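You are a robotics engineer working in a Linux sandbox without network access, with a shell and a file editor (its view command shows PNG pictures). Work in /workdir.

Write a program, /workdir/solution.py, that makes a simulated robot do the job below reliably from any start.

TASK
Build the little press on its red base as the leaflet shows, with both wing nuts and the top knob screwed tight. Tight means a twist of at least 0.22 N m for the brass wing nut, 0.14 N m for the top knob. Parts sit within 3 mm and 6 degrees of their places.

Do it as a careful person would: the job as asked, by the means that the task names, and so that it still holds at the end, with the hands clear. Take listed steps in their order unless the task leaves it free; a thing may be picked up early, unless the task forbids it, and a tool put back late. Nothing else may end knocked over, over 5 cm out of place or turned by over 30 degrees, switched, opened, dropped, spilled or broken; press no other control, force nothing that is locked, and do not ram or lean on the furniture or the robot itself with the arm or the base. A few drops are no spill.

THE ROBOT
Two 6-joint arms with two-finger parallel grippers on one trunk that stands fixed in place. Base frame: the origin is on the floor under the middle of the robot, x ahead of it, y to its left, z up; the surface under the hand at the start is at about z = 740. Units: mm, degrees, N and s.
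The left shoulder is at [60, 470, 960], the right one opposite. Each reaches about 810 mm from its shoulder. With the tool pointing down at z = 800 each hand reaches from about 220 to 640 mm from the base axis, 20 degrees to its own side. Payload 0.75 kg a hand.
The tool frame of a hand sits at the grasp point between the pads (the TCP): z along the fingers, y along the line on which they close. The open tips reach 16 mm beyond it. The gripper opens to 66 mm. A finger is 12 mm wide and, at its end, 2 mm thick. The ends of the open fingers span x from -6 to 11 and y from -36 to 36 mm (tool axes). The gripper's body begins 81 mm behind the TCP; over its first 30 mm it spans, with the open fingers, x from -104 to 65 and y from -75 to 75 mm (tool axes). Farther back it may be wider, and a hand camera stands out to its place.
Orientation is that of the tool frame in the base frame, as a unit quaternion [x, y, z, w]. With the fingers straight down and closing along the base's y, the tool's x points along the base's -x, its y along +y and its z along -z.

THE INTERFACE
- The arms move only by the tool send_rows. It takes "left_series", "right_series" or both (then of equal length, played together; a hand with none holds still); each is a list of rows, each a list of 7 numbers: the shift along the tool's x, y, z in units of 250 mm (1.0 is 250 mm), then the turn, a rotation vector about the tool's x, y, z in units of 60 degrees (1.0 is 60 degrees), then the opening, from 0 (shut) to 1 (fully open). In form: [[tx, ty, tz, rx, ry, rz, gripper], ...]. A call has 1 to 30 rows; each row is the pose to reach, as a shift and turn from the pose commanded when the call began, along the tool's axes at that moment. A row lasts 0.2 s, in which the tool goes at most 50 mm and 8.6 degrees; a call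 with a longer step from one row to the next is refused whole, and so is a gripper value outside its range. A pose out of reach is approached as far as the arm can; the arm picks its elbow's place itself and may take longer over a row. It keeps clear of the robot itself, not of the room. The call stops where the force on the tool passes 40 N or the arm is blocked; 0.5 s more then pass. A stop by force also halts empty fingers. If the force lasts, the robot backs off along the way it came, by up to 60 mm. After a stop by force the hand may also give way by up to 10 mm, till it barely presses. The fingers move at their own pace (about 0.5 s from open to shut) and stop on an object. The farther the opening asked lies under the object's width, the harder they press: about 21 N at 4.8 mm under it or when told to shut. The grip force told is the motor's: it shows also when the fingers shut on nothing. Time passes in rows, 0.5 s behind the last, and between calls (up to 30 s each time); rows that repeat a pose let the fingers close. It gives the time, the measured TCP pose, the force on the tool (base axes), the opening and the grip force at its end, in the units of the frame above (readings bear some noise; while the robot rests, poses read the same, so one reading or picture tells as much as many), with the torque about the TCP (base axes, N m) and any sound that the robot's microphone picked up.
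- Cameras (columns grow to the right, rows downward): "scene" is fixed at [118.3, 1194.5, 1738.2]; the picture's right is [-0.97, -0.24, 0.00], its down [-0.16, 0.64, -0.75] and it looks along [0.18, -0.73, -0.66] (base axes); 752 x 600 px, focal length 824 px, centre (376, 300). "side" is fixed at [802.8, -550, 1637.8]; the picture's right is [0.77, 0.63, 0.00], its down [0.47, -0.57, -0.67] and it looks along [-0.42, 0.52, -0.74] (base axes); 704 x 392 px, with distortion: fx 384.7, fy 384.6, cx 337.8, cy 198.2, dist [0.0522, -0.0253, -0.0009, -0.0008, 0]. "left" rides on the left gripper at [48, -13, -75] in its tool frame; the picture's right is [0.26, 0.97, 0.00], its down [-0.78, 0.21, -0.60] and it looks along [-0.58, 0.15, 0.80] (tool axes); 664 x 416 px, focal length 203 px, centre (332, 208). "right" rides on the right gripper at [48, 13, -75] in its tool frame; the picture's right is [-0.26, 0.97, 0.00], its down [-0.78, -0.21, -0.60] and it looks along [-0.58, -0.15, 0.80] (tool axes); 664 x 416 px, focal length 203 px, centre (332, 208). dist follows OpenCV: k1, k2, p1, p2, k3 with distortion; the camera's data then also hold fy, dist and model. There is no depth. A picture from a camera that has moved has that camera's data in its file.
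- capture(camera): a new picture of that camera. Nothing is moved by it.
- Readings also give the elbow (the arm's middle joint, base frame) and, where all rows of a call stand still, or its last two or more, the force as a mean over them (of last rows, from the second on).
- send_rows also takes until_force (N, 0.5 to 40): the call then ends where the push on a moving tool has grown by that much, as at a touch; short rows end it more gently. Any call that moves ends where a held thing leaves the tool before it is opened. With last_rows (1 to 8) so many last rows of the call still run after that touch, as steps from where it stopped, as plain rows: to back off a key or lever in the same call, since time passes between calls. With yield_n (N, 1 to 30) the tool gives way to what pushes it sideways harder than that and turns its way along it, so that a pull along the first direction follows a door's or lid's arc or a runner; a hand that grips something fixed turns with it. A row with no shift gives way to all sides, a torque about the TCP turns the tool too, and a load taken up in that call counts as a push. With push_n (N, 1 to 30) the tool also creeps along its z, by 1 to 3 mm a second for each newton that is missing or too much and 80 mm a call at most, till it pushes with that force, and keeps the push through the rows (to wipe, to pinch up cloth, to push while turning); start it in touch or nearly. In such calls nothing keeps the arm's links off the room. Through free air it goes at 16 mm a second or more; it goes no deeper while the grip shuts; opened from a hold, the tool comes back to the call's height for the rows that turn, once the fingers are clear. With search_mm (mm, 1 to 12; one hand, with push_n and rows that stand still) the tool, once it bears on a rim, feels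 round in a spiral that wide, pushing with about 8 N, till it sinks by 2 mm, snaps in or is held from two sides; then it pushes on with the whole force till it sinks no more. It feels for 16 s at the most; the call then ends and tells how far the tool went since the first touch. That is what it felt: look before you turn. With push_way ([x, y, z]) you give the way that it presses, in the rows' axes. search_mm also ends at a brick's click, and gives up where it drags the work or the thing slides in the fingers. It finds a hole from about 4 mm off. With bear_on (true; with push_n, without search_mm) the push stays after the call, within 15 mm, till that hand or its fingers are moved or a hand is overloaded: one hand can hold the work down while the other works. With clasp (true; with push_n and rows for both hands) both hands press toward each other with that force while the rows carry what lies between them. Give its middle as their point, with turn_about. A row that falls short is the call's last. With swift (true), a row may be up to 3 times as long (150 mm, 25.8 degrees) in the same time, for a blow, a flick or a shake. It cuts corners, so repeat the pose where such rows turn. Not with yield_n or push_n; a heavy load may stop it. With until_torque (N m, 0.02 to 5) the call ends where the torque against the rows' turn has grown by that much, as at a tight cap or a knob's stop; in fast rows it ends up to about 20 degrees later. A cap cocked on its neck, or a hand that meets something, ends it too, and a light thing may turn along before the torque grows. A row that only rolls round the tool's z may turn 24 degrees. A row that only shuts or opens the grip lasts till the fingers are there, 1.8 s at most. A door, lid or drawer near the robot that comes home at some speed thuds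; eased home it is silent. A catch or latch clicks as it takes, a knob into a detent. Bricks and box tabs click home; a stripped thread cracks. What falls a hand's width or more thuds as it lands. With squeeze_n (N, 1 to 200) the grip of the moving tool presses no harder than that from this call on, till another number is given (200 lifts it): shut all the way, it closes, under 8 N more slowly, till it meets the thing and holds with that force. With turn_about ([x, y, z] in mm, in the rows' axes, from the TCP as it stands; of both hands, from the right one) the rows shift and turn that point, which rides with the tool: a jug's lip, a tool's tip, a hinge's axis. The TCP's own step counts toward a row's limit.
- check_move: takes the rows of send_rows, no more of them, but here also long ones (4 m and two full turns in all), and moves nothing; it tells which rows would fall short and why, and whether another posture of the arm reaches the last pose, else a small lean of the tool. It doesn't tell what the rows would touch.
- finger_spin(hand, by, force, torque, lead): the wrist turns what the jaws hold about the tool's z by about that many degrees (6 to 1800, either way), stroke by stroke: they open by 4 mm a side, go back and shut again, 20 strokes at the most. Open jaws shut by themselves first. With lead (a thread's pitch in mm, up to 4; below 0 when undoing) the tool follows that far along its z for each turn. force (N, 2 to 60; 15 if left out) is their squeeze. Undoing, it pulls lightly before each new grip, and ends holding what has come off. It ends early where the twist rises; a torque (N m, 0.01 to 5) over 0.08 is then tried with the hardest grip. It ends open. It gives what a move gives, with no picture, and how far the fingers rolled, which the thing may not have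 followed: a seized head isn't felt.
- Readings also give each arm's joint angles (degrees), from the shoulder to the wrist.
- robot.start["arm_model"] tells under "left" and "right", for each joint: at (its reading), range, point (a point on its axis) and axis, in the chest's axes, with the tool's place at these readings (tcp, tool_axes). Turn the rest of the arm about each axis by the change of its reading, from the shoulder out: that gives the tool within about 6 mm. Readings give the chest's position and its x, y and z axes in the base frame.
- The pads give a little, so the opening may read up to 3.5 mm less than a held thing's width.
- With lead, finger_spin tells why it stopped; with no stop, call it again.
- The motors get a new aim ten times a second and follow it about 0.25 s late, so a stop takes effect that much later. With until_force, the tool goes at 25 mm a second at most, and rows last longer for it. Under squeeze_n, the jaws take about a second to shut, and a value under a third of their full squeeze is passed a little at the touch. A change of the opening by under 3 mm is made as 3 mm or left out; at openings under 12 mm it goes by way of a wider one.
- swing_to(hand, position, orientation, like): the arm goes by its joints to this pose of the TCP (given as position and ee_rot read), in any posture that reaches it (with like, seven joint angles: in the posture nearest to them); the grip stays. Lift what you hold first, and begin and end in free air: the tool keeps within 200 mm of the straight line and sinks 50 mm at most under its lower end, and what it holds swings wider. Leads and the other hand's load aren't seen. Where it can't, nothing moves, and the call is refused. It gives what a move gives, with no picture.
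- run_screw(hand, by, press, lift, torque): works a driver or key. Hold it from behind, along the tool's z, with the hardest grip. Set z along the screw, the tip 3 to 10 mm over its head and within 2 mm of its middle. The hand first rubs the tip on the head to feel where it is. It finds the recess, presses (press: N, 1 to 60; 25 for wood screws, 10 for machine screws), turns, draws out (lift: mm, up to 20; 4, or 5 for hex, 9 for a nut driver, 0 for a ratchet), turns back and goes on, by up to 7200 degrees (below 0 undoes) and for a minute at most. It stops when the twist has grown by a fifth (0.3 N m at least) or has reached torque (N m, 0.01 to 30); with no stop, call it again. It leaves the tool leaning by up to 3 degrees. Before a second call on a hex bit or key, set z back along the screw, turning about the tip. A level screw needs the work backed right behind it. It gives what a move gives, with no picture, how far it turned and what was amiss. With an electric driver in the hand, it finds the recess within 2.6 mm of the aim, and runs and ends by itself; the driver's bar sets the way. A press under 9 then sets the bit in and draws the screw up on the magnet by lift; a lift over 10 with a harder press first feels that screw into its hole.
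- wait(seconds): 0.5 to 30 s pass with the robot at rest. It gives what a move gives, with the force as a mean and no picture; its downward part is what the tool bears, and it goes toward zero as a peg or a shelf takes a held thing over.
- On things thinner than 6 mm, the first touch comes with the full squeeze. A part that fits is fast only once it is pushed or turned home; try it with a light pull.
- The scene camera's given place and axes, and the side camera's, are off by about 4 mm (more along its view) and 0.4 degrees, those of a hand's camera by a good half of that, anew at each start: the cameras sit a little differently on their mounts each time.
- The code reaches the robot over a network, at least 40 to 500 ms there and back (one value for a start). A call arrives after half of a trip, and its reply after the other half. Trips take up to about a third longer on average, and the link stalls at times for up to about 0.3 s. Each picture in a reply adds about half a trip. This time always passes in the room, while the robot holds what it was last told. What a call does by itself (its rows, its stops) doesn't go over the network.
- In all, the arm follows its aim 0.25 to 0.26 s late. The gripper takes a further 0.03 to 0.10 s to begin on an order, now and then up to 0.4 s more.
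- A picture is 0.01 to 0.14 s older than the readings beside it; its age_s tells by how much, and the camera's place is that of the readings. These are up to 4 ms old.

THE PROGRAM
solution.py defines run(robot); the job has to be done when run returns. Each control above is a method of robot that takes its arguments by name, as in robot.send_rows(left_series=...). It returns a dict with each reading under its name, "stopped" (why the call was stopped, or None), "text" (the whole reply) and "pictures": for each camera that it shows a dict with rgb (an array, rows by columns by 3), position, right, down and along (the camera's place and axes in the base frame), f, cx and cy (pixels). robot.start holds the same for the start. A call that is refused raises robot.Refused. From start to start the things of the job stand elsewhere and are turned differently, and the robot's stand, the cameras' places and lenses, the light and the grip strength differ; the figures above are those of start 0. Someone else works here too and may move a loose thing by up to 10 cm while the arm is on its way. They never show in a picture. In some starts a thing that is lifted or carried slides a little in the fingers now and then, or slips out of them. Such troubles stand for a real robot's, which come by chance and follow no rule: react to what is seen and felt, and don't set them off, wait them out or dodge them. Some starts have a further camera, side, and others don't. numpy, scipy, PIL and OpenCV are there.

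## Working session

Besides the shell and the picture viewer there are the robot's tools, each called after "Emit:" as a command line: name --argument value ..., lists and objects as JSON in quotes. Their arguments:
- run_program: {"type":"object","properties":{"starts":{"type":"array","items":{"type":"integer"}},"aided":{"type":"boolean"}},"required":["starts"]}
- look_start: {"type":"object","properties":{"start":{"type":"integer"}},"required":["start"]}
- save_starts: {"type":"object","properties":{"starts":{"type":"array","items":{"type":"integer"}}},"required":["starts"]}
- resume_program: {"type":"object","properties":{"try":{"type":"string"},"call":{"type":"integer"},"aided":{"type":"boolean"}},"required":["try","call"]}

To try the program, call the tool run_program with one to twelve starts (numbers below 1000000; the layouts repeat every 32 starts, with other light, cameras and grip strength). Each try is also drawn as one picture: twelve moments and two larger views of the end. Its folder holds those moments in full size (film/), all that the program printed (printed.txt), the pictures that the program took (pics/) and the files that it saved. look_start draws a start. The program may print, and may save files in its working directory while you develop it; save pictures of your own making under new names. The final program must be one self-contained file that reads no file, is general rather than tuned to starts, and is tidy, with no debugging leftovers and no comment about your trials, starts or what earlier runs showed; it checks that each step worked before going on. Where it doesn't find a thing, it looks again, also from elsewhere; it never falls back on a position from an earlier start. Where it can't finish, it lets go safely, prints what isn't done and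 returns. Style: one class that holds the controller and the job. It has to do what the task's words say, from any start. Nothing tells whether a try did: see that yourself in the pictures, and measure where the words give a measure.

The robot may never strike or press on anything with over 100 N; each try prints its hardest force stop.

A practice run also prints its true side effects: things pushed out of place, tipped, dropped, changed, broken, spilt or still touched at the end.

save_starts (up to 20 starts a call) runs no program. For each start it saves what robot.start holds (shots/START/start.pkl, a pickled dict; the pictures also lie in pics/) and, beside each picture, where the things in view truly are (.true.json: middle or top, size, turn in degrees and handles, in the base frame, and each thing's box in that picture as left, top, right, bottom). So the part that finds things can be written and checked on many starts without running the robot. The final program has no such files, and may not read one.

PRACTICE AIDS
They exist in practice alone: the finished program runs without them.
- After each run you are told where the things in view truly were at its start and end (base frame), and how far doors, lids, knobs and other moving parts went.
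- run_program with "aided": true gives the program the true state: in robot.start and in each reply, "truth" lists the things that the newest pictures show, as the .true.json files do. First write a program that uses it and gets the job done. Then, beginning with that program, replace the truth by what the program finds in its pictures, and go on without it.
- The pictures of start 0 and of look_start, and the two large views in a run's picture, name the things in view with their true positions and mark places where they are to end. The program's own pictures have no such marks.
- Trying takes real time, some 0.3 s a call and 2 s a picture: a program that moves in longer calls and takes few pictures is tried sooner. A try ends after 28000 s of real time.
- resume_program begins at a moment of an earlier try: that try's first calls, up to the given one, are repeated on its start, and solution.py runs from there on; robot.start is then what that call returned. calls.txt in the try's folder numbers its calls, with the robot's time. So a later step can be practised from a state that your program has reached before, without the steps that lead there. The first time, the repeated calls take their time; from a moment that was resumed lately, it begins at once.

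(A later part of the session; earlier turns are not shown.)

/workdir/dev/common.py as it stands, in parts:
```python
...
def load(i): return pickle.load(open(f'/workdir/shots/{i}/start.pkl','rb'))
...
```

View /workdir/start0/pics/000_scene.png

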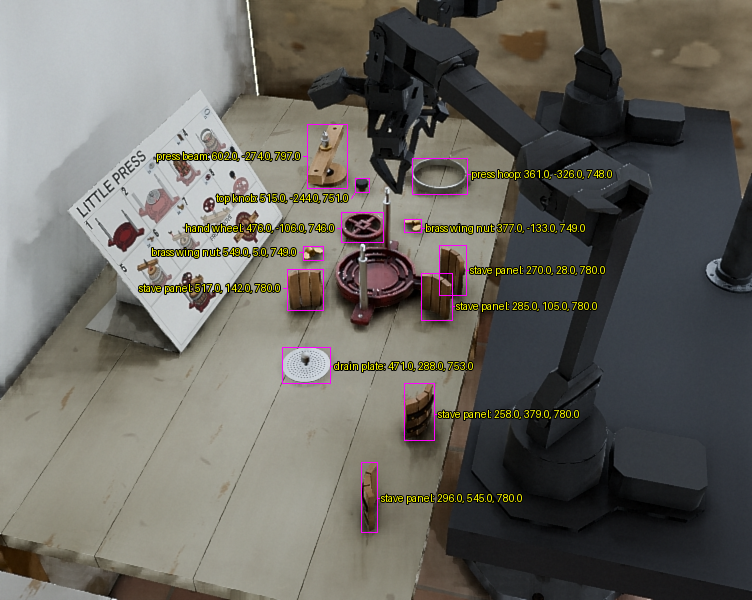

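```bash
cd /workdir; python3 -c "
import json,glob
for f in sorted(glob.glob('shots/0/pics/*.true.json'))[:1]:
    d=json.load(open(f)); print(d.keys())
    for t in d['things']: print(t)
"; nproc; free -m; df -h /workdir | tail -1; ls runs/021_start0; ls runs/021_start0/pics | head -5; du -sh runs
```

```text
dict_keys(['time_s', 'things'])
{'name': 'drain plate', 'centre': [471.0, 288.0, 753.0], 'size': [80.0, 80.0, 27.0], 'yaw': -15.0, 'tilt': 0, 'foot_top_z': [740.0, 767.0], 'box': [314, 152, 347, 183]}
{'name': 'stave panel', 'centre': [270.0, 28.0, 780.0], 'size': [19.0, 61.0, 80.0], 'yaw': -128.0, 'tilt': 0, 'foot_top_z': [740.0, 820.0], 'box': [184, 0, 234, 41]}
{'name': 'stave panel', 'centre': [517.0, 142.0, 780.0], 'size': [19.0, 61.0, 80.0], 'yaw': -66.0, 'tilt': 0, 'foot_top_z': [740.0, 820.0], 'box': [256, 157, 276, 194]}
{'name': 'stave panel', 'centre': [296.0, 545.0, 780.0], 'size': [19.0, 61.0, 80.0], 'yaw': 10.0, 'tilt': 0, 'foot_top_z': [740.0, 820.0], 'box': [454, 122, 506, 141]}
{'name': 'stave panel', 'centre': [285.0, 105.0, 780.0], 'size': [19.0, 61.0, 80.0], 'yaw': -111.0, 'tilt': 0, 'foot_top_z': [740.0, 820.0], 'box': [241, 27, 274, 68]}
{'name': 'stave panel', 'centre': [258.0, 379.0, 780.0], 'size': [19.0, 61.0, 80.0], 'yaw': 150.0, 'tilt': 0, 'foot_top_z': [740.0, 820.0], 'box': [394, 68, 426, 101]}
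{'name': 'press hoop', 'centre': [361.0, -326.0, 748.0], 'size': [119.0, 119.0, 16.0], 'yaw': -128.0, 'tilt': 0, 'foot_top_z': [740.0, 756.0], 'box': [0, 0, 61, 60]}
{'name': 'press beam', 'centre': [602.0, -274.0, 797.0], 'size': [210.0, 86.0, 115.0], 'yaw': -86.0, 'tilt': 0, 'foot_top_z': [740.0, 855.0], 'box': [82, 135, 103, 142]}
{'name': 'hand wheel', 'centre': [476.0, -106.0, 746.0], 'size': [90.0, 90.0, 12.0], 'yaw': 157.0, 'tilt': 0, 'foot_top_z': [740.0, 752.0], 'box': [136, 99, 182, 141]}
{'name': 'brass wing nut', 'centre': [377.0, -133.0, 749.0], 'size': [42.0, 18.0, 23.0], 'yaw': 135.0, 'tilt': 90, 'foot_top_z': [740.0, 758.0], 'box': [124, 56, 146, 77]}
{'name': 'brass wing nut', 'centre': [549.0, 5.0, 749.0], 'size': [42.0, 18.0, 23.0], 'yaw': -129.0, 'tilt': 90, 'foot_top_z': [740.0, 758.0]}
{'name': 'top knob', 'centre': [515.0, -244.0, 751.0], 'size': [28.0, 28.0, 22.0], 'yaw': 50.0, 'tilt': 0, 'foot_top_z': [740.0, 762.0], 'box': [83, 114, 104, 129]}
2
               total        used        free      shared  buff/cache   available
Mem:            3984         268        3796          13          87        3716
Swap:              0           0           0
/dev/vda        252G  2.0G   80G   3% /
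calls.pkl
calls.txt
film
film.png
pics
printed.txt
solution.py
views
089_right.json
089_right.png
092_right.json
092_right.png
094_right.json
404M	runs
```

```bash
cd /workdir/dev; cp devrun.py devrun_old.py; python3 - <<'E'
import pickle
st=pickle.load(open('/workdir/shots/0/start.pkl','rb'))
print({k:(v if k not in('pictures','arm_model','text') else '...') for k,v in st.items()})
print({k:{a:(b if a!='rgb' else b.shape) for a,b in p.items()} for k,p in st['pictures'].items()})
c=pickle.load(open('/workdir/runs/021_start0/calls.pkl','rb'))
print(c[5][1:3][0],{k:v for k,v in c[5][3].items() if k!='truth'})
print([ (x[0],x[1],len(x[3].get('truth') or [])) for x in c[:20]])
print(set(x[3].get('stopped') for x in c))
E
cat /workdir/runs/021_start0/calls.txt | tail -5; tail -30 /workdir/runs/018_start0/printed.txt | cut -c1-220
```

```text
{'stopped': None, 'text': '...', 'time_s': 0.0, 'left_position': [322.7, 265.4, 1132.2], 'left_ee_rot': [0.001, 1.0, 0.004, -0.005], 'left_contact_force': [-0.9, 0.2, -1.1], 'left_ft_torque': [-0.05, -0.03, -0.03], 'left_finger_gap': 65.9, 'left_grasp_force': 0.1, 'left_joint angles': [37.9, -3.0, 0.0, 79.7, 0.1, 104.1, 37.8], 'left_elbow': [95.0, 442.9, 1263.0], 'right_position': [342.6, -82.4, 1019.9], 'right_ee_rot': [-0.001, 1.0, -0.007, -0.004], 'right_contact_force': [-0.5, -0.5, -0.1], 'right_ft_torque': [0.0, 0.0, -0.04], 'right_finger_gap': 65.9, 'right_grasp_force': 0.1, 'right_joint angles': [53.9, 25.5, 0.0, 61.6, -0.1, 93.7, 53.7], 'right_elbow': [168.1, -322.0, 1204.8], 'chest position': [0.2, 0.1, 959.9], 'chest axes': [[1.0, 0.0, 0.0], [0.0, 1.0, 0.0], [0.0, 0.0, 1.0]], 'pictures': '...', 'arm_model': '...'}
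{'scene': {'position': array([ 118.3, 1194.5, 1738.2]), 'right': array([-0.9701, -0.2428,  0.    ]), 'down': array([-0.1595,  0.6373, -0.7539]), 'along': array([ 0.1831, -0.7313, -0.657 ]), 'f': 824.2, 'cx': 376.0, 'cy': 300.0, 'age_s': 0.032, 'rgb': (600, 752, 3)}, 'right': {'position': array([ 295.6,  -69.7, 1095.2]), 'right': array([ 0.2534,  0.9672, -0.0147]), 'down': array([ 0.7821, -0.1959,  0.5916]), 'along': array([ 0.5693, -0.1615, -0.8061]), 'f': 203.0, 'cx': 332.0, 'cy': 208.0, 'age_s': 0.043, 'rgb': (416, 664, 3)}, 'left': {'position': array([ 276.1,  252.6, 1207.3]), 'right': array([-0.2552,  0.9668,  0.0116]), 'down': array([0.7834, 0.1997, 0.5885]), 'along': array([ 0.5667,  0.1593, -0.8084]), 'f': 203.0, 'cx': 332.0, 'cy': 208.0, 'age_s': 0.034, 'rgb': (416, 664, 3)}, 'side': {'position': array([ 802.8, -550. , 1637.8]), 'right': array([0.7734, 0.6339, 0.    ]), 'down': array([ 0.4712, -0.5749, -0.669 ]), 'along': array([-0.4241,  0.5174, -0.7433]), 'f': 384.7, 'cx': 337.8, 'cy': 198.2, 'fy': 384.6, 'dist': array([ 0.0522, -0.0253, -0.0009, -0.0008,  0.    ]), 'model': 'radial', 'age_s': 0.05, 'rgb': (392, 704, 3)}}
send_rows {'stopped': None, 'text': "time_s: 131.6\nleft_position: [245.5, 569.5, 1077.5]\nleft_ee_rot: [-0.245, 0.969, 0.001, 0.003]\nleft_contact_force: [0.8, 0.6, 0.1]\nleft_ft_torque: [-0.08, -0.03, 0.02]\nleft_finger_gap: 65.9\nleft_grasp_force: 0.0\nleft_joint angles: [-28.2, -28.2, 0.0, 113.5, 0.0, 94.5, 0.1]\nleft_elbow: [-19.0, 428.0, 1252.0]\nright_position: [376.0, -143.0, 763.1]\nright_ee_rot: [0.359, 0.933, -0.017, 0.006]\nright_contact_force: [-2.9, -0.5, 4.0]\nright_ft_torque: [-0.15, 0.13, 0.04]\nright_finger_gap: 27.8\nright_grasp_force: 0.1\nright_joint angles: [46.6, 38.3, 0.0, 92.4, -1.7, 50.9, 89.6]\nright_elbow: [220.0, -300.9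, 1157.8]\nright joints allow a turn about the tool's z of: [80.0, -260.0]\nchest position: [0.2, 0.1, 959.9]\nchest axes: [[1.0, 0.0, 0.0], [0.0, 1.0, 0.0], [0.0, 0.0, 1.0]]", 'time_s': 131.6, 'left_position': [245.5, 569.5, 1077.5], 'left_ee_rot': [-0.245, 0.969, 0.001, 0.003], 'left_contact_force': [0.8, 0.6, 0.1], 'left_ft_torque': [-0.08, -0.03, 0.02], 'left_finger_gap': 65.9, 'left_grasp_force': 0.0, 'left_joint angles': [-28.2, -28.2, 0.0, 113.5, 0.0, 94.5, 0.1], 'left_elbow': [-19.0, 428.0, 1252.0], 'right_position': [376.0, -143.0, 763.1], 'right_ee_rot': [0.359, 0.933, -0.017, 0.006], 'right_contact_force': [-2.9, -0.5, 4.0], 'right_ft_torque': [-0.15, 0.13, 0.04], 'right_finger_gap': 27.8, 'right_grasp_force': 0.1, 'right_joint angles': [46.6, 38.3, 0.0, 92.4, -1.7, 50.9, 89.6], 'right_elbow': [220.0, -300.9, 1157.8], "right joints allow a turn about the tool's z of": [80.0, -260.0], 'chest position': [0.2, 0.1, 959.9], 'chest axes': [[1.0, 0.0, 0.0], [0.0, 1.0, 0.0], [0.0, 0.0, 1.0]]}
[(70, 'send_rows', 13), (71, 'capture', 13), (72, 'send_rows', 13), (73, 'capture', 13), (74, 'send_rows', 13), (75, 'send_rows', 12), (76, 'send_rows', 12), (77, 'send_rows', 13), (78, 'send_rows', 13), (79, 'send_rows', 13), (80, 'send_rows', 13), (81, 'capture', 13), (82, 'send_rows', 13), (83, 'capture', 13), (84, 'send_rows', 13), (85, 'send_rows', 13), (86, 'send_rows', 13), (87, 'send_rows', 13), (88, 'send_rows', 13), (89, 'send_rows', 13)]
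{None, 'stopped in row 1 (right hand): the held thing left the tool; the commanded pose is now the measured one'}
104 165.9 s send_rows
105 166.7 s send_rows
106 167.4 s send_rows
107 168.2 s send_rows
108 169.8 s send_rows
343 451s CHECKPOINT wheel
343 451s PLAN knob right cost 1.7 final True lean 20 20 [515.0 -244.0 740.0 yaw 50.0 tilt 0.0] -> [410.1 55.2 926.0 yaw 90.0 tilt 0.0]
345 456s   fit knob q0.61 w91 [515.0 -240.1 742.4 yaw 51.1 tilt 0.2] moved [ 3.   2.5  2.4 -0.1 -0.1  1.1] true [ 515 -244  751] y50 t0 z[740 762]
347 457s   fit knob q0.53 w92 [514.4 -240.2 742.6 yaw 51.4 tilt 0.3] moved [-0.4  0.4  0.1 -0.  -0.1  0.3] true [ 515 -244  751] y50 t0 z[740 762]
351 460s   settle S(-0.4 1.4 8.7) (1.1 0.8 3.9|5) (1.1 -0.6 1.2|4) (0.6 -0.3 -0.3|4) [0.2 0.  0.2] elbow 99
352 461s   gap 0 -> 26.3 force 21.0
354 462s   fit knob q0.66 w76 [515.6 -238.4 758.5 yaw 51.5 tilt 0.8] moved [ 1.1 -0.6 -0.7 -0.1 -0.3  0. ] true [ 515 -243  768] y50 t1 z[757 779]
356 468s   fit knob q0.60 w74 [405.0 57.8 949.7 yaw 90.2 tilt 0.7] moved [ 0.3 -0.2 -0.2 -0.3 -0.5  0. ] true [407  53 961] y89 t1 z[949 972]
356 468s   base q0.69 w44 [-0.5  0.6  0.3 -0.  -0.   0. ]
358 469s   fit knob q0.61 w74 [408.8 55.4 945.6 yaw 89.9 tilt 0.8] moved [ 0.2 -0.1 -0.1 -0.1 -0.3  0. ] true [410  50 957] y88 t1 z[946 968]
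358 469s   base q0.66 w53 [-0.6  0.4  0.1 -0.  -0.   0. ]
358 469s CHECKPOINT knobover
363 474s   settle (0.7 -0.5 -3.0|4) (0.7 -0.5 -3.0|3) (0.7 -0.6 -2.9|4) (0.2 -0.9 -0.9|-8) (0.7 -0.1 -0.5|4) [-0.7  0.1 -0.2] elbow 36
369 478s   lower (0.6 -0.1 5.0|4) (-0.7 -0.7 1.9|4) (-0.6 -0.7 1.8|6) (-0.6 -0.6 1.9|3) (-0.5 -0.4 1.9|4) (-0.3 -0.3 1.7|10) [-1.2  0.3  0.1]
369 478s down tip [ -1.4  -0.8 198.7] yaw -120.2 lag [ 0.  -1.4 -0.1  0.1 -1.   0.2] F [9.9, 15.1, 9.5] T [-0.51, 0.22, -0.03] gap 26.6
370 478s   fit knob q0.54 w74 [408.1 54.8 928.0 yaw 90.0 tilt 1.3] moved [-0.4  0.2  0.   0.   0.1 -0. ] true [410  50 939] y88 t0 z[928 950]
370 478s   base q0.69 w57 [-0.9  0.2  0.1 -0.  -0.   0. ]
371 482s stroke 0 -0.09 tip [  1.6   5.8 198.4] yaw 70.9 lag [-0.  -1.3 -1.   0.2 -0.   1.1] F [-10.1, -15.3, -5.0] T [0.19, -0.27, 0.04] gap 26.3
372 482s true [410  50 939] y-83 t0 z[928 950]
373 484s   gap 45 -> 45.5 force 0.1
375 489s   gap 0 -> 26.6 force 21.4
   STOPPED 377 stopped in row 15 (right hand): the torque grew by the amount asked; the commanded pose is now the measured one
377 497s stroke 1 0.09 tip [  1.3   6.9 192. ] yaw 77.0 lag [0. 0. 0. 0. 0. 0.] F [-8.4, -11.9, -0.3] T [0.17, 0.03, -0.05] gap 26.6
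378 497s true [410  50 938] y-37 t0 z[927 949]
379 498s tight -0.08 roll 159.5 tip [  1.6   7.  191.9] yaw 75.8 lag [-0.1  0.1 -0.2  0.3  0.2  1.7] F [5.9, 9.3, 4.2] T [-0.35, 0.16, 0.07] gap 26.6
380 498s tight -0.18 roll 162.3 tip [  1.9   6.8 191.8] yaw 72.9 lag [-0.1  0.2 -0.5  0.4  0.5  1.9] F [5.9, 9.9, 3.8] T [-0.42, -0.16, 0.06] gap 26.6
381 499s tight -0.12 roll 165.6 tip [  2.    6.7 192.2] yaw 69.3 lag [-0.1  0.  -0.   0.3  0.1  1.6] F [-12.6, -19.2, -2.7] T [0.33, -0.36, 0.08] gap 26.6
382 500s tight -0.11 roll 168.4 tip [  2.3   6.7 192.3] yaw 66.3 lag [-0.1  0.2 -0.3  0.4  0.4  1.8] F [3.4, 4.4, 0.9] T [-0.4, 0.05, 0.06] gap 26.6
383 500s true [410  50 938] y-47 t0 z[927 949]
385 502s   gap 50 -> 50.3 force 0.0
```

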